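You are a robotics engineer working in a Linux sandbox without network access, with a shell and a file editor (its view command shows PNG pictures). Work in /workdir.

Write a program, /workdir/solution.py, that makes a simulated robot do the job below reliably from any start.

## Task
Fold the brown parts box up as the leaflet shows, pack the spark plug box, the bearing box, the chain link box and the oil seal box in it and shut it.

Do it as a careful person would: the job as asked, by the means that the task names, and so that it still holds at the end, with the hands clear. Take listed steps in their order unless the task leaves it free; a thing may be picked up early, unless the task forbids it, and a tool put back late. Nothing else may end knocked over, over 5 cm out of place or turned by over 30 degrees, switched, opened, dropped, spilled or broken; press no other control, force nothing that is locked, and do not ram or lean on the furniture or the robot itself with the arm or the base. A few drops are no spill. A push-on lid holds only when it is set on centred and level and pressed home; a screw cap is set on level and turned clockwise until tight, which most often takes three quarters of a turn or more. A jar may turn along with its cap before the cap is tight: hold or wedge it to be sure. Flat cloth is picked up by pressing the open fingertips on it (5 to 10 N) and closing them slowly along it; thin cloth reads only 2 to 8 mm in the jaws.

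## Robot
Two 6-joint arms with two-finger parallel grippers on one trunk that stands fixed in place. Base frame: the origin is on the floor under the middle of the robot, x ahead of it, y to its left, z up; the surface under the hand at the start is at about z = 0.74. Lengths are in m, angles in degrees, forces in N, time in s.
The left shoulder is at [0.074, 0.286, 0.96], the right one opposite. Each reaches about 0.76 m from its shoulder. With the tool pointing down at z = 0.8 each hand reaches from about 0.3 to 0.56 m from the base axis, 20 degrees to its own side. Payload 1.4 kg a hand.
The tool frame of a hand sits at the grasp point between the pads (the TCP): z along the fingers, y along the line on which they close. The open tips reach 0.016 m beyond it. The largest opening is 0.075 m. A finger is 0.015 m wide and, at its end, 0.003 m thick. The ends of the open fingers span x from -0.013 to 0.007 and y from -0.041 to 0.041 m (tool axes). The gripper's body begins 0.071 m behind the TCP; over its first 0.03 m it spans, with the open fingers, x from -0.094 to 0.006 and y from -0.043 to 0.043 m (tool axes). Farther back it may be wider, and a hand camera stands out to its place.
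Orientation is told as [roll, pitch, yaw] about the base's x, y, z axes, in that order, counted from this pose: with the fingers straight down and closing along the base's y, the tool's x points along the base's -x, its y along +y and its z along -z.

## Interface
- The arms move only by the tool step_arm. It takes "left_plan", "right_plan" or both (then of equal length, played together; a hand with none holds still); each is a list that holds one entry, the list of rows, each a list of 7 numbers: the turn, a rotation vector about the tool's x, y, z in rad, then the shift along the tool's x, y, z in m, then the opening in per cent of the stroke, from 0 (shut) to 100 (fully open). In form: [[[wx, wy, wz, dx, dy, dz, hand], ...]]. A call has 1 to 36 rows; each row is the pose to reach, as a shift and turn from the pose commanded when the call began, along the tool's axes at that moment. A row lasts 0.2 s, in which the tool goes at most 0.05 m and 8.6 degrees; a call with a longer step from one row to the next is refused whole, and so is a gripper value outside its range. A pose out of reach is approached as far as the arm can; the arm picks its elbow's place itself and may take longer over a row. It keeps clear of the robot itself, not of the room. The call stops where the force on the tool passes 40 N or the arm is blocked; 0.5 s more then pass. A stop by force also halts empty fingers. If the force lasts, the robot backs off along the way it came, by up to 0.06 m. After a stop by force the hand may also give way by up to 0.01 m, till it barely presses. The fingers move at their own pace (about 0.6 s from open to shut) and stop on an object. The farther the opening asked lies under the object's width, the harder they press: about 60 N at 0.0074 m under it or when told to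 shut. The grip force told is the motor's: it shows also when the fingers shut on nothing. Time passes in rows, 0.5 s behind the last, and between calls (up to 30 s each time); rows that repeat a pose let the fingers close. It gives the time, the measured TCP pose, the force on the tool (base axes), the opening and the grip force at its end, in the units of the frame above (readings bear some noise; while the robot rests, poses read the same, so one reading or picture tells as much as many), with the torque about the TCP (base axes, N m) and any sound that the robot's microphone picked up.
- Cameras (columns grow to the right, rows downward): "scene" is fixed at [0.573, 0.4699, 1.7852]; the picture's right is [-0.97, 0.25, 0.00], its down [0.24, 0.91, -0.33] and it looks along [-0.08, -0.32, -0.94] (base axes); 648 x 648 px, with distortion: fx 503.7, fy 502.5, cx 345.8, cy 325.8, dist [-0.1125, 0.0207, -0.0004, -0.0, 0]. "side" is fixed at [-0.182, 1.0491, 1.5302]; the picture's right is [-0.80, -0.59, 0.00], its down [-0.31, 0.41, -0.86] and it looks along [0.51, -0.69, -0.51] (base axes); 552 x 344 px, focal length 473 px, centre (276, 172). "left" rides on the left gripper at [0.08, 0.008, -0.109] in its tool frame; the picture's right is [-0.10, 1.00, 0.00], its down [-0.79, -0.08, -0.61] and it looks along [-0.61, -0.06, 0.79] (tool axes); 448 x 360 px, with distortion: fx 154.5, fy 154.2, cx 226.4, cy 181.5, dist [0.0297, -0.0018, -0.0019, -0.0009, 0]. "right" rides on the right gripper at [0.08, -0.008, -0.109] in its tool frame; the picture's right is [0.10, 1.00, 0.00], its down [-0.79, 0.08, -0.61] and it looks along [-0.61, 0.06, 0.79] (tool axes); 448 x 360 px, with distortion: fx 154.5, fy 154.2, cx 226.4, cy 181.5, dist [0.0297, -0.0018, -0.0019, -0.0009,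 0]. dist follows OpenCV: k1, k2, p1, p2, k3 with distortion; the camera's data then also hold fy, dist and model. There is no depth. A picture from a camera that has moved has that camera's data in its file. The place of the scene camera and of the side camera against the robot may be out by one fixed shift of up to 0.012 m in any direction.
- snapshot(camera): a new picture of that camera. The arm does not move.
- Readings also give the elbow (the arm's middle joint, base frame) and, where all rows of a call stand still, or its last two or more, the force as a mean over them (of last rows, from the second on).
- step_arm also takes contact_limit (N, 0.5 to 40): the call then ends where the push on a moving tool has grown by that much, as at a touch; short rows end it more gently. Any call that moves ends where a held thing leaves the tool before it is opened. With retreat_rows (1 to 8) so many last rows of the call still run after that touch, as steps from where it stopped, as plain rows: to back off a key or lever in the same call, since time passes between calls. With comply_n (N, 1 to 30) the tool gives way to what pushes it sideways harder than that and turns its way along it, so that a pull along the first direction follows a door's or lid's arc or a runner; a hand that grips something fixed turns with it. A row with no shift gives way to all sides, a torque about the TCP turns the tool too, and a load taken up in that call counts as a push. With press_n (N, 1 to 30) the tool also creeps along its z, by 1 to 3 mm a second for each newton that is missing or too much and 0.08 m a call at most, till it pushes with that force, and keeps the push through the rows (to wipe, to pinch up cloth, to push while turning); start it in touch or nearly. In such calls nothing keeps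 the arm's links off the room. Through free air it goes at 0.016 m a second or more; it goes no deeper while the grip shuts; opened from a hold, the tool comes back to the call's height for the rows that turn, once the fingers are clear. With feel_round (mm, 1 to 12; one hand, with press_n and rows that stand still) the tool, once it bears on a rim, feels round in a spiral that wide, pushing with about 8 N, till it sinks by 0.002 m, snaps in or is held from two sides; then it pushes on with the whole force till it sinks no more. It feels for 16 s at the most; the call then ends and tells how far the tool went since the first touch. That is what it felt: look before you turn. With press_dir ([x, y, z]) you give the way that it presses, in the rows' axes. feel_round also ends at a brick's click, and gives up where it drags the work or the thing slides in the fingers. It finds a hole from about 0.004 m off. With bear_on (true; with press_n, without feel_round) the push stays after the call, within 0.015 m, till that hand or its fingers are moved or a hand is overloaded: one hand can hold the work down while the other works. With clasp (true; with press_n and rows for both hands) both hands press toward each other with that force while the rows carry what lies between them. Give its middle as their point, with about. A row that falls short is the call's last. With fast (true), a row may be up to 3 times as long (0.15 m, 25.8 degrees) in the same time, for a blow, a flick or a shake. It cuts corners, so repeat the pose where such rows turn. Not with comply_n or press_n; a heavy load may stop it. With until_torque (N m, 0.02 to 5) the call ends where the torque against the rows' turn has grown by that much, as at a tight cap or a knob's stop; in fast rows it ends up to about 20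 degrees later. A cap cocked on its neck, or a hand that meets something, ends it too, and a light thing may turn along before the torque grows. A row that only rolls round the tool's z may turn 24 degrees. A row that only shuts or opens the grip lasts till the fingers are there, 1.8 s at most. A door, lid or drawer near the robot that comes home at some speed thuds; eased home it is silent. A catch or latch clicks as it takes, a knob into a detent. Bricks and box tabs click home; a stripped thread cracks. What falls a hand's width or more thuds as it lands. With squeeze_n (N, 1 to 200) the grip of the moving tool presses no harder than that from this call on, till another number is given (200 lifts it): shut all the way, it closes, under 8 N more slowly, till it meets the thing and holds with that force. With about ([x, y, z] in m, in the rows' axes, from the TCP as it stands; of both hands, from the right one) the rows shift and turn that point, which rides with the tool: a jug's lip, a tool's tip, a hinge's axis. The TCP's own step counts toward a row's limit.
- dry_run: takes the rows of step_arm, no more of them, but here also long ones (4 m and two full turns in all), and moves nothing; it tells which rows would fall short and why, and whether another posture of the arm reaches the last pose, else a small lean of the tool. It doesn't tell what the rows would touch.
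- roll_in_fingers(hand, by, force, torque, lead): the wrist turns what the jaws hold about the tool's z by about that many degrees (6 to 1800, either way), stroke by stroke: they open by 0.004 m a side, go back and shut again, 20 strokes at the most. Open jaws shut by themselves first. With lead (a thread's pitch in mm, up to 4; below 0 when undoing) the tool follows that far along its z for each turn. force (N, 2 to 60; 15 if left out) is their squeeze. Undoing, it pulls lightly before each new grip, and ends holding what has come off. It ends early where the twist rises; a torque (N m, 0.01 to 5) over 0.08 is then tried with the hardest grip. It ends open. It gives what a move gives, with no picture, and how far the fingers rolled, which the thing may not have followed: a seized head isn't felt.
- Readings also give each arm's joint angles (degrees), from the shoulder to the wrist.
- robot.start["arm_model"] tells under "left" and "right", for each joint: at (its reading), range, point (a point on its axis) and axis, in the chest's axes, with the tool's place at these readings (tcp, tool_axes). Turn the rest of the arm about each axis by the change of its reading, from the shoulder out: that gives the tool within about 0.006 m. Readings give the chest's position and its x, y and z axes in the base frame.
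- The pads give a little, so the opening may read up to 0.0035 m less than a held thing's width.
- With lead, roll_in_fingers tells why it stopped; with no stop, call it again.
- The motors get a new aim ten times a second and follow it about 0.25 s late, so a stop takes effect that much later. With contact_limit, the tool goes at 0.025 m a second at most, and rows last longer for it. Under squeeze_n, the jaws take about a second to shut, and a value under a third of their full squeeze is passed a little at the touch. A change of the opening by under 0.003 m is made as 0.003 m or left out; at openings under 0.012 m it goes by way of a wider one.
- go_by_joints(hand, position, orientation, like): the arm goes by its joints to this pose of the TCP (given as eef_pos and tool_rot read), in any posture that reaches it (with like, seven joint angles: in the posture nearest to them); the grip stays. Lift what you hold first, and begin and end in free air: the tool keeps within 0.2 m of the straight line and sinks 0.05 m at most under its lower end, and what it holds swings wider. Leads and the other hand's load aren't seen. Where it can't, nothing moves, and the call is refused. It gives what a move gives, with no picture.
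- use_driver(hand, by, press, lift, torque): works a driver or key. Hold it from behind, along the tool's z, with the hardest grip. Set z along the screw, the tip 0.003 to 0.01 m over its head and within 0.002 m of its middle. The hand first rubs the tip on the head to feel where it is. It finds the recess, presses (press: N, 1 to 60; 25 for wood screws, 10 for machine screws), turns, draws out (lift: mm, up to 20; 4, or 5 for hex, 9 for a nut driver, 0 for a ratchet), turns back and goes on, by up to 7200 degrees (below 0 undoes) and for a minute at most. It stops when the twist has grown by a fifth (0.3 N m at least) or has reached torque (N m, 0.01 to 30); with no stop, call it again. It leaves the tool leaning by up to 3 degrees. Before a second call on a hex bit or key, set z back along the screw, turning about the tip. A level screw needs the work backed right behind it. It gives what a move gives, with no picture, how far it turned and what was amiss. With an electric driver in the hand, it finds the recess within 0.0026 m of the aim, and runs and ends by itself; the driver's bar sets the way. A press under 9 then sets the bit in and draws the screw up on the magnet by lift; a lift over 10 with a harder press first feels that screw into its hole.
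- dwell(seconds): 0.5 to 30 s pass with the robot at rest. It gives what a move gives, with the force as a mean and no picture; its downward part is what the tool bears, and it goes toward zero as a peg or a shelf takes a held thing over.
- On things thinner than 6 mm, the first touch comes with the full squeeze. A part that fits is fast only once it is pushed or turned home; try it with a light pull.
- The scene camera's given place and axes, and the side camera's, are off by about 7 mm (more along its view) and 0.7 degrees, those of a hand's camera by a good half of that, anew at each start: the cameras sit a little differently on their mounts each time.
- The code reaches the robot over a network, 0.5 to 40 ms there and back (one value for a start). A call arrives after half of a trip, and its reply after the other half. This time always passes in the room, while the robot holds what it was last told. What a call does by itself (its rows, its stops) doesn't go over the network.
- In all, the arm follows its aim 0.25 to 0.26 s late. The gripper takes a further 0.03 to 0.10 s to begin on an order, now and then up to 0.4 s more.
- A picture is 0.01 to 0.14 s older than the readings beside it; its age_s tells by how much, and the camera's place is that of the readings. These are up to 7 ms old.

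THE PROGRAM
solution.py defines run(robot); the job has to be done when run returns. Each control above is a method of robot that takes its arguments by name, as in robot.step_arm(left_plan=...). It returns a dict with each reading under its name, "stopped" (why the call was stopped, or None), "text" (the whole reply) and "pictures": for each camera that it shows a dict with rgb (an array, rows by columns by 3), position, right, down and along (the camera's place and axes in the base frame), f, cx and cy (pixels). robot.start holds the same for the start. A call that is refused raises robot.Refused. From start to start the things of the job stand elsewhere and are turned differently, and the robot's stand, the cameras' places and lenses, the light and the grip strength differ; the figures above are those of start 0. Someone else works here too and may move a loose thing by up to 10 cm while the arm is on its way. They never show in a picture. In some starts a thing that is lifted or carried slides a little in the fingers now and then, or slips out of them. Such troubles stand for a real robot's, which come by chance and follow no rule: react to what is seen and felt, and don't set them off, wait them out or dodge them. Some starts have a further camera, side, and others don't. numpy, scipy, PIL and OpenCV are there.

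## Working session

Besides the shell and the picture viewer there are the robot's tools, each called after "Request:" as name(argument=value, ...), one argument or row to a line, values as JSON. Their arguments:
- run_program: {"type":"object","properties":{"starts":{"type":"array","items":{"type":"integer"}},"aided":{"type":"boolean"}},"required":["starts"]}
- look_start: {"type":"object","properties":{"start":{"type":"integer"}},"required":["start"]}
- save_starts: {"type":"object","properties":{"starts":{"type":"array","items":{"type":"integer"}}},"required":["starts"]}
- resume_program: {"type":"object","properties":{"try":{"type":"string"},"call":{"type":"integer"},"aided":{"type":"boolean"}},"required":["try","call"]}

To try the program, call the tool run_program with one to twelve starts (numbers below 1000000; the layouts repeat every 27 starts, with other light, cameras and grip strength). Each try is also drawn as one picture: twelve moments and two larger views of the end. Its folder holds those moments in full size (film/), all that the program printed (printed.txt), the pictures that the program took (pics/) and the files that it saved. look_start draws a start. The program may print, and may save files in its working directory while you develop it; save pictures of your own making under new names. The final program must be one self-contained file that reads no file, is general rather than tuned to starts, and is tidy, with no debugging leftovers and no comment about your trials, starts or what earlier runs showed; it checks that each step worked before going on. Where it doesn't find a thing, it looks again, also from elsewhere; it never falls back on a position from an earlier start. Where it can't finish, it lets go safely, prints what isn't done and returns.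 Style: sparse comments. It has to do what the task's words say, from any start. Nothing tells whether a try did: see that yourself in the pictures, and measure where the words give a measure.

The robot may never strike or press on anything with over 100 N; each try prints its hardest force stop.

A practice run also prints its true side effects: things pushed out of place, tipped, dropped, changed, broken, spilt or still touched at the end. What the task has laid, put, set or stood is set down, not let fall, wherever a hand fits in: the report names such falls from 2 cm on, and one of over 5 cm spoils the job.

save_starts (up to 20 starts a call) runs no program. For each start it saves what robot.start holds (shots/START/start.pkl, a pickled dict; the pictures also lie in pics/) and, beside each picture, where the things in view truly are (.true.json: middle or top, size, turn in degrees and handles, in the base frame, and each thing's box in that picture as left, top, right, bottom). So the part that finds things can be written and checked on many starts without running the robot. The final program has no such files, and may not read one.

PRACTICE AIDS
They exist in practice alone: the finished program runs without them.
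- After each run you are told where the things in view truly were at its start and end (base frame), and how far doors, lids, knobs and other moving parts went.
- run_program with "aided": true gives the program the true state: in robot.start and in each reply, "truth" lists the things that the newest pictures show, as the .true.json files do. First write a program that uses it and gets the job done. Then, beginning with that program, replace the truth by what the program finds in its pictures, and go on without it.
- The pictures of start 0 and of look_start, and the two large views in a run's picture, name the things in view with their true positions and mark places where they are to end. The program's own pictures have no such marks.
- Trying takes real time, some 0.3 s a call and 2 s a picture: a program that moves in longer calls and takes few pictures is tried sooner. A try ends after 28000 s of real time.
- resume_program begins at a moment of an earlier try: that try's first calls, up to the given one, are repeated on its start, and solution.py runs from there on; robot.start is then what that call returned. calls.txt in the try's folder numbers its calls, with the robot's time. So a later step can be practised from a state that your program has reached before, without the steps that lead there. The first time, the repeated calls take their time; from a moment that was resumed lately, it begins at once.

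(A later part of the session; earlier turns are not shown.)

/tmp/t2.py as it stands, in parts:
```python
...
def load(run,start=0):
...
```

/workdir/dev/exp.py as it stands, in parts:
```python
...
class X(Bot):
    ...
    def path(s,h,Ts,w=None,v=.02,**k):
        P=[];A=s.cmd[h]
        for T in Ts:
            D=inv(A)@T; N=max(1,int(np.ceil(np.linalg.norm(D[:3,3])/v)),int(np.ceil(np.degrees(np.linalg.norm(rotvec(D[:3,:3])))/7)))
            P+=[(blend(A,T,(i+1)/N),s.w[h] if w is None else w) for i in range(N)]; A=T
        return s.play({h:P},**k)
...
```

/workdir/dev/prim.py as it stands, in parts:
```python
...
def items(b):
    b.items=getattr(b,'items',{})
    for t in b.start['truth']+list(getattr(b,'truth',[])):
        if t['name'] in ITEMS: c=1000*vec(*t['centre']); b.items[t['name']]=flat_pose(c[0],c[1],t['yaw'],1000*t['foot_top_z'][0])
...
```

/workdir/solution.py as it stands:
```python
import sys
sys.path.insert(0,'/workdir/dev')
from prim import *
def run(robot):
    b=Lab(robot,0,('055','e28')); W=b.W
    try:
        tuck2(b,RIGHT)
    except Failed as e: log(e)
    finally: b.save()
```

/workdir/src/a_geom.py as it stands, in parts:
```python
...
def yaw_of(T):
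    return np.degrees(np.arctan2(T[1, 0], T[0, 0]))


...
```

View /workdir/start0/pics/000_scene.png

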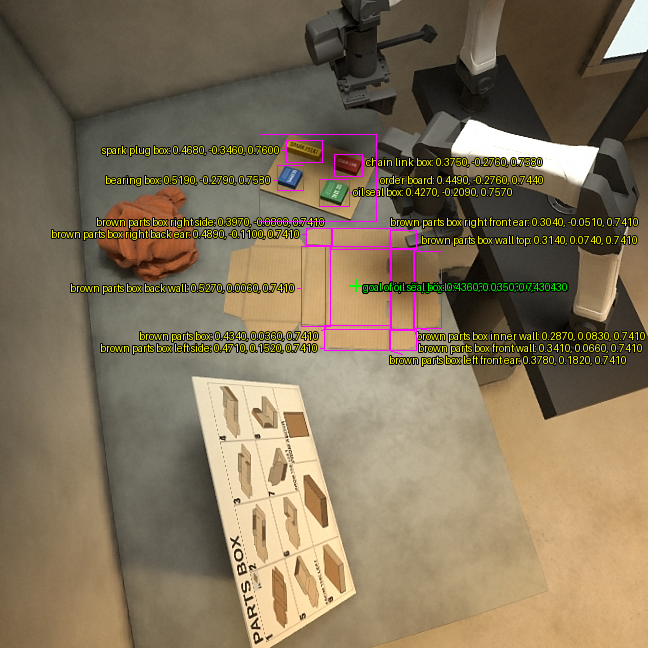

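```bash
cd /workdir; ls runs | tail -50 | tr '\n' ' '; echo; cat runs/060_start0/log.txt | cut -c1-200 | tail -20; cat dev/cal3.py dev/cal0.py; python -c "
import pickle,numpy as np
np.set_printoptions(precision=1,suppress=True)
for k,v in pickle.load(open('dev/offs.pkl','rb')).items(): print(k,v)
L=pickle.load(open('dev/layouts.pkl','rb'))
import sys; sys.path.insert(0,'src')
from a_geom import *
for s in range(27):
    l=L[s]; print(s,l['B'][:2,3].round(),round(yaw_of(l['B'])),'board',l['board'][:2,3].round(),round(yaw_of(l['board'])),'leaf',l['leaflet'][:2,3].round(),round(yaw_of(l['leaflet'])),'edge',l['edge'],'rag',l['rag'].round())
"
```

```text
017_start0 017_start19 018_start0 018_start19 018_start23 019_start0 019_start19 020_start0 020_start19 021_start0 022_start0 023_start0 024_start0 025_start0 026_start0 027_start0 028_start0 029_start0 030_start0 031_start0 032_start0 033_start0 034_start0 035_start0 036_start0 037_start0 038_start0 039_start0 040_start0 041_start0 042_start0 043_start0 044_start0 045_start19 045_start23 046_start19 047_start0 048_start0 049_start0 050_start0 051_start0 052_start0 053_start0 054_start0 055_start0 056_start0 057_start0 058_start0 059_start0 060_start0 
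340 t=458.7 slid goal[24.6 37.6 78.9] tip[23.5 38.1 77.6] F[-1.  3.  3.] w0.0 box[389.  41. 740.] -90.6 t0 inner=99.1 top=80.0 front=89.5? Rfe=90? Rs=90 Lfe=90? Ls=92 back=90 Rbe=90 Lbe=89? Rw=94 lid=
344 t=460.5 free goal[24.6 37.8 78.9] tip[24.2 37.5 77.5] F[ 0. -3.  3.] w0.0 box[389.  41. 740.] -90.6 t0 inner=99.1 top=80.0 front=89.5? Rfe=90? Rs=90 Lfe=90? Ls=92 back=90 Rbe=90 Lbe=89? Rw=94 lid=
350 t=468.4 flap in goal[  0.2 -48.9  97.2] tip[ -3.  -51.3  95.1] F[-3. -9.  1.] w0.0 box[389.  41. 740.] -90.7 t0 inner=99.1 top=80.0 front=89.5 Rfe=90? Rs=90 Lfe=90? Ls=92 back=87 Rbe=89 Lbe=89? Rw
CHECKPOINT flapin call 350
354 t=469.8 e20 goal[ -0.  -56.3  65.2] tip[ -5.1 -59.2  62.2] F[-1. -3.  3.] w0.0 box[389.  41. 740.] -90.7 t0 inner=99.1 top=80.0 front=89.5 Rfe=90? Rs=90 Lfe=90 Ls=92 back=88 Rbe=90 Lbe=89? Rw=94 l
358 t=470.9 press18 goal[23.8 30.9 65.4] tip[27.2 25.3 50.5] F[-0.  1.  7.] w0.0 box[389.  40. 740.] -91.0 t0 inner=99.1 top=80.0 front=89.5 Rfe=90? Rs=90 Lfe=90 Ls=92 back=89 Rbe=90 Lbe=89? Rw=93 lid
362 t=471.7 press22 goal[25.  31.  65.4] tip[29.2 27.2 50.5] F[-3.  5.  6.] w0.0 box[389.  40. 740.] -91.0 t0 inner=99.1 top=80.0 front=89.5 Rfe=90? Rs=90 Lfe=90 Ls=92 back=89 Rbe=91 Lbe=89? Rw=93 lid
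366 t=473.3 A off goal[25.  31.  65.4] tip[30.2 28.8 53.1] F[-3.  2. -2.] w0.0 box[389.  40. 740.] -91.0 t0 inner=99.1 top=80.0 front=89.5 Rfe=90? Rs=90 Lfe=90 Ls=92 back=89 Rbe=90 Lbe=89? Rw=93 lid=9
370 t=476.0 e0 goal[25.  29.6 58.4] tip[28.7 28.5 52.3] F[ 2. -4.  3.] w0.0 box[389.  40. 740.] -91.0 t0 inner=99.1 top=80.0 front=89.5 Rfe=90? Rs=90 Lfe=90 Ls=92 back=88 Rbe=89 Lbe=89? Rw=93 lid=95 L
374 t=478.7 off goal[ 24.6  28.6 124.9] tip[ 25.7  29.7 122.8] F[ 1.  0. -3.] w0.0 box[390.  39. 740.] -91.0 t0 inner=99.1 top=80.0 front=89.5 Rfe=90? Rs=90 Lfe=90 Ls=92 back=88 Rbe=90 Lbe=89? Rw=93 l
379 t=499.3 later goal[ 24.6  28.6 124.9] tip[ 26.6  28.1 122.5] F[ 0.  0. -4.] w0.0 box[390.  39. 740.] -91.0 t0 inner=99.1 top=80.0 front=89.5 Rfe=90? Rs=90 Lfe=90? Ls=92 back=88 Rbe=90 Lbe=89? Rw=9
import pickle,sys
from fing import *
np.set_printoptions(precision=1)
O=pickle.load(open('cal0.pkl','rb')); out={}
def grav(ch,q):
    T,P,A=ch.fk(q,True); tau=np.zeros(6)
    ms=[(1,1.0,(P[1]+P[2])/2),(2,1.0,(P[2]+P[3])/2),(3,.4,P[4]),(5,.9,apply(T,(-0.01,0,-.11)))]
    for i,m,c in ms:
        for j in range(i+1): tau[j]+=A[j]@np.cross(c-P[j],(0,0,-9.81*m))
    return tau
for (s,h),o in O.items():
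    ch=Chain(o['start'],h); D=[d for d in o['D'] if d['n']>110]; G=[grav(ch,d['q'])/[5,5,5,1,1,1] for d in D]
    for mode in (0,1,2):
        def f(x):
            M=o['M']@delta(x[:6]); R=[]
            for d,g in zip(D,G):
                dq=x[6:12]+x[21:]*g
                T=ch.fk(d['q']+dq)
                if mode: T[:3,3]=ch.fk(d['q']+dq-x[6:12]+x[12:18])[:3,3]
                if mode!=1: T[:3,3]+=x[18:21]
                E=inv(T)@o['B']@d['C']@inv(M); R.append(np.r_[rotvec(E[:3,:3])*100,apply(E,(0,0,.016))*1000-(0,0,16)])
            return np.r_[np.ravel(R),x[:3]*100,x[3:6]*500,x[6:18]*.2,x[18:21]*100,x[21:]*.5]
        r=least_squares(f,np.zeros(27),loss='soft_l1',max_nfev=25); R=r.fun[:len(D)*6].reshape(-1,6)
        print(s,h[0],mode,np.sqrt((R**2).mean(0)),'M',(r.x[:6]*1000).round(),'q',r.x[6:12],r.x[12:18],r.x[18:21]*1000,r.x[21:])
import pickle,sys
from fing import *
from tmpl import truth_pose
out={}
for s in (0,19,23):
    L=pickle.load(open(f'../runs/014_start{s}/log.pkl','rb')); B=truth_pose(L['start']['truth'])
    for h in HANDS:
        M0=inv(read_pose(L['start'],h))@cam_pose(L['start']['pictures'][h]); D=[]
        pics=[e for e in L['log'] if e['kind']=='pic' and e['cam']==h]
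        for e in pics:
            C0=inv(B)@cam_pose(e['pic']); C,n,m=fit_flat(e['pic'],C0,(20,14,7,4,3))
            D.append(dict(q=np.array(e['r'][h+'_joint angles'])[[0,1,3,4,5,6]],T=read_pose(e['r'],h),C=C,n=n,m=m,C0=C0,w=e['r'][h+'_width'],F=e['r'][h+'_force'],tq=e['r'][h+'_wrist_torque']))
        Ms=[fit_mount([(e['pic'],e['r'][h+'_width'])],M0)[1] for e in pics]
        print(s,h,[d['n'] for d in D]); 
        for w in (.075,.037,0):
            k=[abs(d['w']-w)<.005 for d in D]; print('  ',w,np.median(np.array(Ms)[k],0)*1000,np.array(Ms)[k].std(0)*1000)
        out[s,h]=dict(D=D,M0=M0,B=B,start={k:v for k,v in L['start'].items() if k!='pictures'},M=fit_mount([(e['pic'],e['r'][h+'_width']) for e in pics],M0)[0])
pickle.dump(out,open('cal0.pkl','wb'))
(0, 'left') [-0.3  0.6  0.5  0.8 -0.1 -0.3  6.2 -2.2  4.2]
(0, 'right') [ 0.3  1.1 -1.5  4.1  0.5  0.4 11.4 -3.5 -0.9]
(19, 'left') [ 0.1  0.2  1.2 -3.5  1.1  1.2 -8.8 -1.4  7.1]
(19, 'right') [ -0.2   0.6   0.5  -6.6   0.2   1.7 -22.6  -0.2   8.1]
(23, 'left') [  0.4  -0.2   2.   -6.4   0.5  -0.6 -15.9  -1.2   9.8]
(23, 'right') [ 0.4  0.6 -0.2  0.6  1.3 -3.9  2.3  2.2  2.7]
0 [434.  36.] -108 board [ 452. -276.] 53 leaf [614. 434.] 1 edge 254.0 rag [ 869. -215.  740.  116.]
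1 [382.  21.] -78 board [ 476. -264.] -31 leaf [532. 431.] 4 edge 206.0 rag [ 815. -220.  740.  114.]
2 [522. 152.] 30 board [ 496. -186.] -25 leaf [690. 536.] -5 edge 254.0 rag [ 874. -120.  740.  120.]
3 [398. 111.] -75 board [ 352. -202.] -8 leaf [612. 523.] -11 edge 206.0 rag [0. 0. 0. 0.]
4 [429.  95.] -72 board [ 459. -218.] 48 leaf [648. 558.] -17 edge 254.0 rag [ 874. -118.  740.  121.]
5 [436. 222.] -100 board [460. -94.] 49 leaf [588. 692.] -13 edge 203.0 rag [818. -21. 740. 118.]
6 [481. 172.] -90 board [ 318. -190.] -13 leaf [528. 540.] 15 edge 203.0 rag [ 839. -118.  740.  133.]
7 [458. 233.] -99 board [ 438. -166.] 74 leaf [768. 604.] -20 edge 254.0 rag [883. -18. 740. 125.]
8 [420. 176.] 23 board [ 426. -244.] 39 leaf [688. 506.] -8 edge 251.0 rag [ 864. -176.  740.  114.]
9 [494. 107.] 2 board [ 536. -258.] 21 leaf [728. 482.] -16 edge 302.0 rag [ 919. -219.  740.  119.]
10 [438. 142.] -123 board [ 452. -194.] -51 leaf [632. 601.] -19 edge 254.0 rag [ 875. -115.  740.  122.]
11 [404. 118.] -10 board [ 414. -292.] -11 leaf [674. 504.] 4 edge 254.0 rag [ 843. -168.  740.  111.]
12 [408. 230.] -157 board [ 388. -246.] -25 leaf [686. 446.] 19 edge 203.0 rag [830. -79. 740.  99.]
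13 [463. 100.] 17 board [ 506. -266.] -53 leaf [748. 422.] 3 edge 302.0 rag [ 921. -174.  740.  119.]
14 [437. 197.] -14 board [ 420. -296.] -37 leaf [664. 447.] 15 edge 254.0 rag [ 882. -172.  740.  127.]
15 [366. 126.] -62 board [ 448. -204.] -41 leaf [712. 472.] 11 edge 206.0 rag [ 807. -119.  740.  110.]
16 [454. 242.] -172 board [ 608. -252.] -66 leaf [624. 574.] 10 edge 299.0 rag [ 937. -125.  740.  132.]
17 [405. 166.] -83 board [ 482. -198.] -62 leaf [652. 600.] -9 edge 260.0 rag [0. 0. 0. 0.]
18 [520. 133.] 4 board [ 540. -288.] -18 leaf [732. 450.] -7 edge 305.0 rag [ 912. -220.  740.  114.]
19 [424.  46.] -104 board [ 496. -322.] 79 leaf [660. 400.] 14 edge 206.0 rag [ 820. -223.  740.  116.]
20 [475. 203.] -5 board [ 442. -146.] -20 leaf [625. 542.] 9 edge 254.0 rag [ 869. -105.  740.  107.]
21 [449. 241.] 2 board [ 394. -136.] -17 leaf [650. 614.] -13 edge 302.0 rag [851. -68. 740. 111.]
22 [407. 189.] -120 board [ 469. -148.] 32 leaf [634. 604.] -5 edge 203.0 rag [825. -71. 740. 122.]
23 [458.  84.] -102 board [ 495. -250.] 45 leaf [564. 508.] -10 edge 254.0 rag [ 882. -153.  740.  108.]
24 [420. 266.] -108 board [ 452. -134.] -34 leaf [632. 664.] -1 edge 203.0 rag [837. -19. 740. 128.]
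25 [439. 120.] -65 board [ 392. -172.] -72 leaf [536. 550.] 14 edge 206.0 rag [ 816. -108.  740.  105.]
26 [444. 197.] -102 board [ 524. -116.] 24 leaf [676. 564.] 21 edge 254.0 rag [865. -72. 740. 114.]
```

```bash
cd /workdir; cat runs/014_start0/solution.py; for r in 036 037 038 039 040 041 042 043 044 045 046; do for d in runs/${r}_*; do echo "== $d"; sed -n '4,$p' $d/solution.py | head -30; done; done | cut -c1-260 | head -150
```

```text
import sys
sys.path.insert(0,'/workdir/dev')
from exp import *
def run(robot):
    b=X(robot); rng=np.random.default_rng(1)
    park={'left':pose(DOWN,(.27,.40,.98)),'right':pose(DOWN,(.27,-.40,.98))}
    for h in HANDS: b.jump(h,park[h])
    b.snap('scene','side')
    for h in HANDS:
        n=0; ch=b.chain[h]
        while n<26:
            z=unit((rng.uniform(-.7,.9),rng.uniform(-.9,.9),-1)); a=rng.uniform(-110,110)
            R=tool(z,rz(a)@vec(-1,0,0)); p=apply(b.B0,(rng.uniform(-.15,.15),rng.uniform(-.12,.15),rng.uniform(.07,.13)))
            T=pose(R,p); q,e=ch.ik(T,None,margin=5)
            if e>1e-3 or q[2]>165: continue
            uv=project(robot.start['pictures'][h],apply(b.B0,FP),T@b.M[h]); 
            if ((uv>0)&(uv<(448,300))).all(1).sum()<170: continue
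            try: b.jump(h,T)
            except robot.Refused as e: log('refused',e); continue
            b.wait(.5); b.snap(h); n+=1
            if n%9==0: b.grip(h,(0,50,100)[n//9%3]); b.wait(.5); b.snap(h)
        b.jump(h,park[h])
    b.save()
== runs/036_start0
def run(robot):
    b=Lab(robot,0,('035','rolled')); W=b.W; s=RIGHT; x=40; cam=('right',)
    Q=hand(12,3,s)
    try:
        b.go(s,W((x,-67,100),Q,w=0),W((x,-67,70),Q),W((x,-67,58),Q,v=40))
        for N in (6,12,20,28,35):
            b.go(s,W((x,-67,55),Q,push=-N*Z)); b.rep(f'press{N}',s,TIP,cam)
        b.go(s,W((x,-67,55),Q),W((x,-40,100),Q)); b.rep('free',s,TIP,cam+('scene',)); b.ck('seated')
    finally: b.save()
== runs/037_start0
def run(robot):
    b=Lab(robot,0,('036','seated')); W=b.W; s=RIGHT; x=40; cam=('right',)
    try:
        unhold(b); log(b.text[:60],'...',b.text[-200:]); b.rep('free',s,TIP,cam+('scene','side'))
        r=b.call('dwell',seconds=3); log(list(r)); b.rep('free',s,TIP,cam)
        for t in b.truth: log(t) if t['name'] in('brown parts box inner wall','brown parts box','brown parts box wall top') else 0
    finally: b.save()
== runs/038_start0
def run(robot):
    b=Lab(robot,0,('035','lifted'))
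    try: roll(b,RIGHT); b.ck('rolled')
    finally: b.save()
== runs/039_start0
def run(robot):
    b=Lab(robot,0,('035','lifted'))
    try: roll(b,RIGHT); b.ck('rolled')
    finally: b.save()
== runs/040_start0
def run(robot):
    b=Lab(robot,0,('038','rolled')); W=b.W; s=RIGHT; x=55; cam=('right',)
    R=hand(16,0,s,90); Q=hand(22,3,-s)
    try:
        unhold(b,80)
        b.go(-s,W((-x,-64,75),Q),W((-x,-64,58),Q,v=40),W((-x,-64,56),Q,push=-25*Z))
        b.go(s,W((x,-67,40),R,TIP,30),W((x,-67,9),R,TIP,24)); b.rep('down',s,TIP,cam)
        for N in (8,14,20,28,40,200):
            b.go(s,*[W((x,-67.5,9),R,TIP,0,push=-10*Z)]*7,squeeze_n=N); b.rep(f'pinch{N}',s,TIP,cam)
        for N in (40,28,20,12,6):
            b.go(s,*[W((x,-67.5,9),R,TIP,0,push=-10*Z)]*3,squeeze_n=N); b.rep(f'pinch{N}',s,TIP,cam)
        b.go(s,W((x,-68,10),R,TIP,30),squeeze_n=200); b.rep('open',s,TIP,cam)
        b.go(-s,W((-x,-64,56),Q),W((-x-30,-50,110),Q))
        b.go(s,W((x,-68,100),R,TIP,30)); b.rep('up',s,TIP,cam+('scene',)); b.ck('seated')
    finally: b.save()
== runs/041_start0
def run(robot):
    b=Lab(robot,0,('038','pinched')); W=b.W; s=RIGHT; x=55; cam=('right',)
    R=hand(16,2,s,90); Q=hand(22,3,-s)
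    try:
        unhold(b,80)
        b.go(-s,W((-x,-68,75),Q),W((-x,-68,58),Q,v=40),W((-x,-68,56),Q,push=-25*Z))
        b.rep('down',-s,TIP,cam)
        for N in (14,20,28,40,200):
            b.go(s,*[W((x,-67.5,9),R,TIP,0,push=-10*Z)]*7,squeeze_n=N); b.rep(f'pinch{N}',s,TIP,cam)
        for N in (40,28,20,12,6):
            b.go(s,*[W((x,-67.5,9),R,TIP,0,push=-10*Z)]*3,squeeze_n=N); b.rep(f'pinch{N}',s,TIP,cam)
        b.go(s,W((x,-68,10),R,TIP,30),squeeze_n=200); b.rep('open',s,TIP,cam)
        b.go(-s,W((-x,-68,56),Q),W((-x-30,-50,110),Q))
        b.go(s,W((x,-68,100),R,TIP,30)); b.rep('up',s,TIP,cam+('scene',)); b.ck('seated')
    finally: b.save()
== runs/042_start0
def run(robot):
    b=Lab(robot,0,('038','pinched')); W=b.W; s=RIGHT; x=55; cam=('right',)
    R=hand(16,2,s,90); Q=hand(22,3,-s)
    try:
        b.go(s,*[W((x,-68.5,10),R,TIP,0)]*7,squeeze_n=200); b.rep(f'pinch',s,TIP,cam)
        unhold(b,80)
        b.go(-s,W((-x,-66,75),Q),W((-x,-66,58),Q,v=40),W((-x,-66,56),Q,push=-28*Z))
        b.rep('down',-s,TIP,cam+('left',))
        for N in (40,28,20,12,6):
            b.go(s,*[W((x,-68.5,9),R,TIP,0,push=-10*Z)]*3,squeeze_n=N); b.rep(f'pinch{N}',s,TIP,cam)
        b.go(s,W((x,-68,10),R,TIP,30),squeeze_n=200); b.rep('open',s,TIP,cam)
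        b.go(-s,W((-x,-66,56),Q),W((-x-30,-50,110),Q))
        b.go(s,W((x,-68,100),R,TIP,30)); b.rep('up',s,TIP,cam+('scene',)); b.ck('seated')
    finally: b.save()
== runs/043_start0
def run(robot):
    b=Lab(robot,0,('038','pinched')); W=b.W; s=RIGHT; x=55; cam=('right',)
    R=hand(16,2,s,90)
    try:
        for a in (0,5,10,14,5,-5,-10,-15,0):
            b.go(s,*[W((x,-68.5,10),rot(X,a)@R,TIP,0)]*(3 if a else 6),squeeze_n=35); b.rep(f'rock{a}',s,TIP,cam)
        b.go(s,W((x,-68,10),R,TIP,30),squeeze_n=200); b.rep('open',s,TIP,cam)
        b.go(s,W((x,-68,100),R,TIP,30)); b.rep('up',s,TIP,cam+('scene',)); b.ck('seated')
    finally: b.save()
== runs/044_start0
def run(robot):
    b=Lab(robot,0,('043','seated')); W=b.W
    try:
        unhold(b); b.go(LEFT,W((-130,0,130),hand(15,10,LEFT)))
        b.go(RIGHT,W((110,-20,130),hand(5,5,RIGHT,30)))
        shift(b,RIGHT,flat_pose(370,30,-90))
        b.ck('near')
        hold(b,RIGHT,35,-30,18,N=15); ear(b,LEFT,1); unhold(b)
        b.go(RIGHT,W((130,40,110),hand(20,5,RIGHT)))
        hold(b,LEFT,-35,-30,18,N=15); ear(b,RIGHT,1); unhold(b)
        b.go(LEFT,W((-130,0,130),hand(15,10,LEFT)))
        b.ck('backears')
        tilt(b,RIGHT,1,50,back=40,y=0)
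        b.rep('end',RIGHT,TIP,('scene','side'))
        b.ck('tilted')
    finally: b.save()
== runs/045_start19
def run(robot):
    b=Lab(robot,which(robot))
    try:
        for s in (LEFT,RIGHT): b.hop(s,b.W((s*150,0,130),hand(10,10,s)))
        drag(b,flat_pose(470,52,-82))
        side(b,RIGHT,1,165); unhold(b); side(b,LEFT,1,178); b.ck('sides')
        unhold(b,40); hold(b,RIGHT,35,45,18,N=15)
        ear(b,LEFT,-1); upright(b,LEFT); unhold(b)
        b.move({RIGHT:[b.W((150,-60,100),hand(10,10,RIGHT))],LEFT:[b.W((-70,10,100),hand(20,10,LEFT))]})
        hold(b,LEFT,-35,45,18,N=15); ear(b,RIGHT,-1); upright(b,RIGHT); b.ck('ears')
        unhold(b,100); b.go(LEFT,b.W((-170,0,130),hand(15,10,LEFT)))
        tilt(b,RIGHT,-1,60); b.ck('tilted')
    except Failed as e: log(e)
    finally: b.save()
== runs/045_start23
def run(robot):
    b=Lab(robot,which(robot))
    try:
        for s in (LEFT,RIGHT): b.hop(s,b.W((s*150,0,130),hand(10,10,s)))
        drag(b,flat_pose(470,52,-82))
        side(b,RIGHT,1,165); unhold(b); side(b,LEFT,1,178); b.ck('sides')
        unhold(b,40); hold(b,RIGHT,35,45,18,N=15)
        ear(b,LEFT,-1); upright(b,LEFT); unhold(b)
        b.move({RIGHT:[b.W((150,-60,100),hand(10,10,RIGHT))],LEFT:[b.W((-70,10,100),hand(20,10,LEFT))]})
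        hold(b,LEFT,-35,45,18,N=15); ear(b,RIGHT,-1); upright(b,RIGHT); b.ck('ears')
        unhold(b,100); b.go(LEFT,b.W((-170,0,130),hand(15,10,LEFT)))
        tilt(b,RIGHT,-1,60); b.ck('tilted')
    except Failed as e: log(e)
    finally: b.save()
== runs/046_start19
def run(robot):
    b=Lab(robot,19,('045','tilted'))
    try:
        b.go(RIGHT,b.W((130,-110,110),hand(14,5,RIGHT,45)),b.W((55,-195,90),hand(14,5,RIGHT,90)))
        hold(b,LEFT,-36,20,22,N=30,turn=0); b.ck('lifted')
        roll(b,RIGHT); b.ck('rolled')
    except Failed as e: log(e)
    finally: b.save()
```

```bash
cd /workdir; python - <<'E'
import pickle,glob,sys
sys.path[:0]=['src','dev']
for f in sorted(glob.glob('runs/*/pics.pkl')):
    d=pickle.load(open(f,'rb')); print(f,len(d['pics']),d['pics'][0]['n'] if d['pics'] else '',d['pics'][-1]['n'] if d['pics'] else '',end=' | ')
E
cat runs/044_start0/log.txt | cut -c1-170 | head -90
```

```text
runs/015_start0/pics.pkl 22 6 48 | runs/016_start0/pics.pkl 60 7 183 | runs/016_start19/pics.pkl 60 7 183 | runs/017_start0/pics.pkl 26 6 56 | runs/017_start19/pics.pkl 26 6 56 | runs/018_start0/pics.pkl 19 6 45 | runs/018_start19/pics.pkl 19 6 45 | runs/018_start23/pics.pkl 15 6 37 | runs/019_start0/pics.pkl 39 7 93 | runs/019_start19/pics.pkl 39 7 93 | runs/020_start0/pics.pkl 27 7 65 | runs/020_start19/pics.pkl 27 7 65 | runs/021_start0/pics.pkl 22 7 50 | runs/022_start0/pics.pkl 2 31 32 | runs/023_start0/pics.pkl 16 34 64 | runs/024_start0/pics.pkl 2 25 28 | runs/025_start0/pics.pkl 29 5 75 | runs/026_start0/pics.pkl 2 73 75 | runs/027_start0/pics.pkl 5 72 78 | runs/028_start0/pics.pkl 12 72 91 | runs/029_start0/pics.pkl 31 5 75 | runs/030_start0/pics.pkl 24 80 119 | runs/031_start0/pics.pkl 17 94 121 | runs/032_start0/pics.pkl 20 94 130 | runs/033_start0/pics.pkl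 2 114 116 | runs/034_start0/pics.pkl 34 5 87 | runs/035_start0/pics.pkl 19 68 101 | runs/036_start0/pics.pkl 7 104 115 | runs/037_start0/pics.pkl 4 117 121 | runs/038_start0/pics.pkl 17 78 107 | runs/039_start0/pics.pkl 18 78 110 | runs/040_start0/pics.pkl 0   | runs/041_start0/pics.pkl 14 96 122 | runs/042_start0/pics.pkl 11 95 115 | runs/043_start0/pics.pkl 12 95 116 | runs/044_start0/pics.pkl 17 124 160 | runs/045_start19/pics.pkl 28 5 74 | runs/045_start23/pics.pkl 17 5 47 | runs/046_start19/pics.pkl 17 78 108 | runs/047_start0/pics.pkl 30 163 212 | runs/048_start0/pics.pkl 42 171 251 | runs/049_start0/pics.pkl 4 234 239 | runs/050_start0/pics.pkl 31 234 280 | runs/051_start0/pics.pkl 11 175 192 | runs/052_start0/pics.pkl 45 179 271 | runs/053_start0/pics.pkl 46 179 274 | runs/054_start0/pics.pkl 26 251 305 | runs/055_start0/pics.pkl 39 312 370 | runs/056_start0/pics.pkl 15 337 357 | runs/057_start0/pics.pkl 5 303 311 | runs/058_start0/pics.pkl 28 338 375 | runs/059_start0/pics.pkl 25 338 371 | runs/060_start0/pics.pkl 31 338 379 | 125 t=183.1 shifted goal[ 94.1  -1.9 101.5] tip[ 94.7   1.7 101.8] F[-1.  1. -3.] w36.4 box[373.  28. 740.] -90.5 t0 inner=99.2 top=79.9 front=89.5 Rfe=90? Rs=90 Lfe=90 L
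CHECKPOINT near call 125
129 t=191.2 ear90 goal[-51.5  75.7  32.7] tip[-49.8  76.3  31.2] F[ 4.  9. -3.] w0.0 box[373.  28. 740.] -90.5 t0 inner=99.2 top=79.9 front=89.5 Rfe=90? Rs=90 Lfe=90? Ls=
131 t=192.8 ear160 goal[-73.7  28.7  32.8] tip[-75.5  30.4  31.9] F[ 3.  6. -2.] w0.0 box[373.  28. 740.] -90.5 t0 inner=99.2 top=79.9 front=89.5 Rfe=90? Rs=90 Lfe=90? Ls
135 t=197.5 off goal[-54.6  91.5  87.7] tip[-54.9  94.1  83.9] F[ 0.  2. -3.] w0.0 box[373.  28. 740.] -90.5 t0 inner=99.2 top=79.9 front=89.5 Rfe=90? Rs=90 Lfe=90? Ls=90
141 t=209.0 ear90 goal[51.5 75.5 32.7] tip[49.5 76.8 31.3] F[-1.  2. -3.] w0.0 box[373.  28. 740.] -90.5 t0 inner=99.2 top=79.9 front=89.5 Rfe=90? Rs=90 Lfe=90? Ls=90 Rbe
143 t=210.6 ear160 goal[73.7 28.7 32.8] tip[74.2 30.7 31.3] F[-5.  7. -0.] w0.0 box[373.  28. 740.] -90.5 t0 inner=99.2 top=79.9 front=89.5 Rfe=90 Rs=90 Lfe=90? Ls=90 Rbe
147 t=215.3 off goal[54.6 91.5 87.7] tip[53.8 95.7 86.5] F[-1.  2. -3.] w0.0 box[373.  28. 740.] -90.5 t0 inner=99.2 top=79.9 front=89.5 Rfe=90? Rs=90 Lfe=90? Ls=90 Rbe=8
CHECKPOINT backears call 149
152 t=223.2 grip goal[96.1  0.2 31.5] tip[96.5 -0.1 30.3] F[-4.  3.  0.] w2.4 box[373.  27. 740.] -90.7 t0 inner=99.2 top=79.9 front=89.5 Rfe=90? Rs=90 Lfe=90? Ls=90 Rbe=
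155 t=226.6 tilted goal[99.8 -7.6 24.2] tip[99.  -2.3 27.9] F[ 3. -7. -3.] w2.4 box[411.  30. 794.] -91.4 t47 inner=99.2 top=79.9 front=89.5 Rfe=90? Rs=90 Lfe=90? Ls=90 b
158 t=231.1 down goal[ 93.1   0.9 101.5] tip[ 91.    3.1 103.3] F[ 0.  1. -4.] w30.4 box[372.  24. 740.] -90.9 t0 inner=99.2 top=79.9 front=89.5 Rfe=90 Rs=90 Lfe=90? Ls=9
160 t=231.1 end goal[93.1  9.6 88. ] tip[90.7 12.1 89.9] F[ 0.  1. -4.] w30.4 box[372.  24. 740.] -90.9 t0 inner=99.2 top=79.9 front=89.5 Rfe=90 Rs=90 Lfe=90? Ls=90 back=
CHECKPOINT tilted call 160
```

```bash
cd /workdir; f(){ sed -E 's/ t=[0-9.]*//; s/ +/ /g; s/\. / /g; s/\.\]/]/g; s/\[ /[/g' | cut -c1-$1; }; cat runs/045_start19/log.txt runs/046_start19/log.txt | f 210; sed -n '4,$p' runs/047_start0/solution.py runs/053_start0/solution.py runs/054_start0/solution.py runs/055_start0/solution.py | cut -c1-240
```

```text
5 dragged box[456 49 740] -90.9 t0 
 seat [153.8 -1.4 -0.2]
10 lift40 goal[135.8 0.3 32.9] tip[128.9 -4.2 34.2] F[13 -2 1] w31.2 box[456 49 740] -91.0 t0 Rs=39
12 off goal[158 0 23.9] tip[157.2 -0.4 23.6] F[-4 9 -2] w30.4 box[456 49 740] -91.0 t0 Rs=14
14 138 goal[57 0 14.5] tip[61.3 -3.2 21.7] F[12 -2 18] w0.0 box[456 49 740] -91.0 t0 Rfe=-22 Rs=146 Rbe=-22
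18 off goal[139.8 0.3 80 ] tip[141.5 5.3 79.5] F[-0 -0 -3] w0.0 box[456 48 740] -91.2 t0 Rfe=-28 Rs=82 Rbe=-28
 seat [-146.5 0.3 -1.4]
24 lift40 goal[-135.7 -0.2 31.7] tip[-129.3 -0.2 32.5] F[-12 -0 1] w31.0 box[456 49 740] -91.2 t0 Rfe=-28 Rs=81 Ls=40 Rbe=-28
26 off goal[-158 0 22.7] tip[-158.9 1.1 23.2] F[1 1 1] w30.1 box[456 49 740] -91.2 t0 Rfe=-28 Rs=81 Ls=16 Rbe=-28
28 138 goal[-55.1 0 5.6] tip[-60.3 -4 16.9] F[-15 1 28] w0.0 box[456 49 740] -91.2 t0 Rfe=-28 Rs=81 Lfe=-35 Ls=150 Rbe=-28 Lbe=-35
32 off goal[-139.8 0.3 80 ] tip[-140.7 2.8 79.4] F[2 -0 -3] w0.0 box[456 49 740] -91.0 t0 Rfe=-28 Rs=81 Lfe=-38 Ls=86 Rbe=-28 Lbe=-38
CHECKPOINT sides call 32
37 ear90 goal[-53.3 -79 36.1] tip[-53.3 -79.4 37 ] F[-3 -5 2] w0.0 box[456 50 740] -91.0 t0 Rfe=-28? Rs=81 Lfe=92 Ls=84 Rbe=-28 Lbe=-38?
39 ear160 goal[-76.1 -28.6 34.5] tip[-73.9 -24.6 35.5] F[-1 -6 2] w0.0 box[456 50 740] -90.9 t0 Rfe=-28? Rs=81 Lfe=156 Ls=82 Rbe=-28 Lbe=-38
43 off goal[-57.1 -92.2 90.9] tip[-55 -87.3 92.4] F[-0 -0 -2] w0.0 box[456 50 740] -90.9 t0 Rfe=-28? Rs=81 Lfe=87 Ls=82 Rbe=-28 Lbe=-38?
45 pushed goal[-97.7 -20 43.1] tip[-98.1 -21.6 41.6] F[-2 -1 -3] w0.0 box[456 50 740] -90.9 t0 Rfe=-28? Rs=81 Lfe=87 Ls=90 Rbe=-28 Lbe=-38
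47 off goal[-125 -20 85] tip[-125.3 -18.1 85 ] F[0 1 -4] w0.0 box[456 50 740] -90.9 t0 Rfe=-28 Rs=81 Lfe=87 Ls=86 Rbe=-28 Lbe=-38
53 ear90 goal[56.5 -77.8 39.3] tip[54.2 -76.6 40.2] F[3 -4 2] w0.0 box[456 50 740] -90.9 t0 Rfe=90 Rs=80 Lfe=87 Ls=86 Rbe=-28? Lbe=-38
55 ear160 goal[79.6 -28.5 35.9] tip[76.8 -19.9 38.2] F[3 -5 2] w0.0 box[456 50 740] -90.9 t0 Rfe=156 Rs=80 Lfe=87 Ls=86 Rbe=-28 Lbe=-38
59 off goal[59.7 -92.8 93.9] tip[56.5 -88.4 95.7] F[1 -1 -3] w0.0 box[456 50 740] -90.9 t0 Rfe=88 Rs=80 Lfe=87 Ls=86 Rbe=-28? Lbe=-38
61 pushed goal[98.1 -20 43.1] tip[98.3 -20.5 43.4] F[4 -7 1] w0.0 box[456 50 740] -90.9 t0 Rfe=88 Rs=90 Lfe=87 Ls=86 Rbe=-28 Lbe=-38
63 off goal[125.1 -19.8 85 ] tip[124.3 -17.9 84.4] F[-0 -1 -4] w0.0 box[456 50 740] -91.1 t0 Rfe=88 Rs=82 Lfe=87 Ls=86 Rbe=-28 Lbe=-38
CHECKPOINT ears call 63
68 grip goal[93.9 -3.8 31.5] tip[93.8 -4.4 30.8] F[4 -6 2] w2.3 box[461 47 740] -92.2 t0 Rfe=88 Rs=89 Lfe=87 Ls=86 Rbe=-28 Lbe=-38
71 tilted goal[91.9 16.1 22.9] tip[96 15.8 23.2] F[-1 4 0] w2.4 box[400 45 790] -90.9 t44 front=44.2 Rfe=88 Rs=91 Lfe=87? Ls=86 Rbe=-28 Lbe=-38
 lean off right [0, 0, 0, 0, 0, 0, 1, 1, 5]
74 down goal[104.2 -10.3 101.5] tip[103.4 -11.6 100.9] F[-5 11 -0] w30.4 box[473 54 740] -92.6 t0 front=16.7 Rfe=87 Rs=82 Lfe=86 Ls=86 Rbe=-29 Lbe=-38
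CHECKPOINT tilted call 74
CHECKPOINT lifted call 76
79 up goal[49.6 -74.5 96.6] tip[50.8 -90.7 97.1] F[3 -13 4] w0.0 box[473 54 740] -92.4 t0 inner=10.1 top=10.8 front=68.5 Rfe=87 Rs=82 Lfe=87 Ls=86 Rbe=-29 Lbe=-38
81 60 goal[52.5 -46.1 80.4] tip[52 -48.8 81.5] F[5 -7 5] w60.4 box[478 53 740] -89.7 t0 inner=13.6 top=24.5 front=90.6 Rfe=92 Rs=82 Lfe=91 Ls=86 Rbe=-29 Lbe=-38
83 88 goal[55 -29.5 60.9] tip[52.8 -33.8 59.1] F[4 -9 4] w60.2 box[478 53 740] -89.7 t0 inner=16.6 top=66.8 front=90.9 Rfe=98 Rs=85 Lfe=98 Ls=86 Rbe=-29 Lbe=-38
85 105 goal[55 -22 43.1] tip[52.4 -27.2 41.5] F[-0 -1 6] w57.2 box[478 53 740] -89.7 t0 inner=45.3 top=67.0 front=90.6 Rfe=95 Rs=86 Lfe=95 Ls=86 Rbe=-29 Lbe=-38
87 135 goal[55 -33 22.9] tip[51 -32.1 21.8] F[1 1 6] w45.8 box[478 53 740] -89.7 t0 inner=48.9 top=86.1 front=90.2 Rfe=93 Rs=89 Lfe=93 Ls=89 Rbe=-29 Lbe=-38
89 160 goal[55 -48.7 12.2] tip[51.2 -46.1 11.3] F[-3 8 1] w30.2 box[478 53 740] -89.7 t0 inner=61.4 top=96.3 front=88.8 Rfe=90 Rs=90 Lfe=90 Ls=90 Rbe=-29 Lbe=-38
91 180 goal[55 -62.6 9 ] tip[52.5 -55.6 10.3] F[-3 7 3] w17.3 box[478 53 740] -89.7 t0 inner=90.6 top=78.0 front=88.9 Rfe=90 Rs=90 Lfe=90 Ls=90 Rbe=-29 Lbe=-38
CHECKPOINT 180 call 91
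93 rock0 goal[55 -68.4 10 ] tip[53.3 -65.2 10.6] F[3 -5 0] w9.7 box[478 53 740] -89.8 t0 inner=108.7 top=69.8 front=89.8 Rfe=90 Rs=90 Lfe=90 Ls=90 Rbe=-29 Lbe=-38
95 rock6 goal[52.8 -63.7 10.2] tip[51.8 -66.3 11.6] F[-9 14 -0] w10.2 box[475 49 743] -91.2 t2 inner=110.6 top=68.9 front=89.8 Rfe=90 Rs=90 Lfe=90 Ls=90 Rbe=-29 Lbe=-38
97 rock-6 goal[54.4 -67.3 9.6] tip[53 -67.5 9.7] F[5 -8 3] w8.6 box[474 48 740] -91.7 t0 inner=104.8 top=75.6 front=90.4 Rfe=90 Rs=90 Lfe=90 Ls=90 Rbe=-29 Lbe=-38
 SOUND 98 step_arm heard: click, click
 # 98 ['heard: click, click'] [array([-2., 3., 28]), array([-16., -7., 10])]
99 rock-12 goal[49.6 -76.5 5 ] tip[52.4 -74.2 9.7] F[6 -17 10] w10.6 box[480 46 742] -89.3 t2 inner=100.0 top=80.5 front=90.6 Rfe=90 Rs=90 Lfe=90 Ls=90 back=2 Rbe=-28 Lbe=-38
101 rock-18 goal[50.8 -90.7 3.9] tip[52.5 -87 11.2] F[-1 -15 12] w14.5 box[499 46 745] -86.8 t4 inner=92.4 top=88.2 front=90.6 Rfe=90 Rs=90 Lfe=90 Ls=90 back=4 Rbe=-28 Lbe=-38
103 rock0 goal[52 -69.8 19.3] tip[51.5 -70.5 13.8] F[-6 9 -9] w8.6 box[501 44 740] -85.9 t0 inner=105.7 top=74.6 front=90.4 Rfe=90 Rs=89 Lfe=90 Ls=89 Rbe=-28 Lbe=-38
105 open goal[55 -68 10] tip[55.5 -67.3 9.9] F[-0 1 -3] w30.2 box[501 44 740] -85.9 t0 inner=104.3 top=74.6 front=89.7 Rfe=90 Rs=89 Lfe=90 Ls=89 Rbe=-28 Lbe=-38
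108 up goal[55 -68 100] tip[53.3 -64.1 100.8] F[-0 1 -2] w30.2 box[501 44 740] -85.9 t0 inner=104.3 top=74.6 front=89.7 Rfe=90 Rs=89 Lfe=90 Ls=89 Rbe=-28 Lbe=-38
CHECKPOINT rolled call 108
def run(robot):
    b=Lab(robot,0,('044','tilted')); W=b.W
    try:
        hold(b,LEFT,-35,-35,22,15,N=18,turn=45)
        rais(b,RIGHT); b.ck('raised')
        chain(b,RIGHT,(45,45,0),(45,95,0),(45,48,0)); b.ck('lidup')
        unhold(b,100)
        wings(b); b.ck('wings')
    except Failed as e: log(e)
    finally: b.save()
import sys
sys.path.insert(0,'/workdir/dev')
from prim import *
def run(robot):
    b=Lab(robot,0,('051','near')); W=b.W
    try:
        items(b); b.hop(LEFT,W((-230,0,150),hand(20,10,LEFT,45)))
        for n in ITEMS: pack(b,n)
        b.go(RIGHT,Way(b.arms[1].tip(),b.arms[1].now[:3,:3],opening=40),squeeze_n=200)
        b.ck('packed')
        flap(b,RIGHT,120); b.ck('flap')
        b.expect(back=3,flap=60)
        clap(b); b.ck('wings')
    except Failed as e: log(e)
    finally: b.save()
import sys
sys.path.insert(0,'/workdir/dev')
from prim import *
def run(robot):
    b=Lab(robot,0,('053','flap')); W=b.W
    try:
        hoist(b,RIGHT)
        crease(b,RIGHT,('wing',RIGHT),176); b.ck('wingR')
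        hoist(b,RIGHT)
        crease(b,LEFT,('wing',LEFT),176); b.ck('wingL')
        hoist(b,RIGHT,75); b.ck('up')
    except Failed as e: log(e)
    finally: b.save()
import sys
sys.path.insert(0,'/workdir/dev')
from prim import *
def run(robot):
    b=Lab(robot,0,('054','up')); W=b.W
    try:
        b.hop(LEFT,W((-200,0,150),hand(20,10,LEFT,45)))
        b.hop(RIGHT,W((96.5,0,115),hand(0,8,RIGHT)))
        shift(b,RIGHT,flat_pose(390,40,-90)); b.ck('far')
        close(b,RIGHT)
    except Failed as e: log(e)
    finally: b.save()
```

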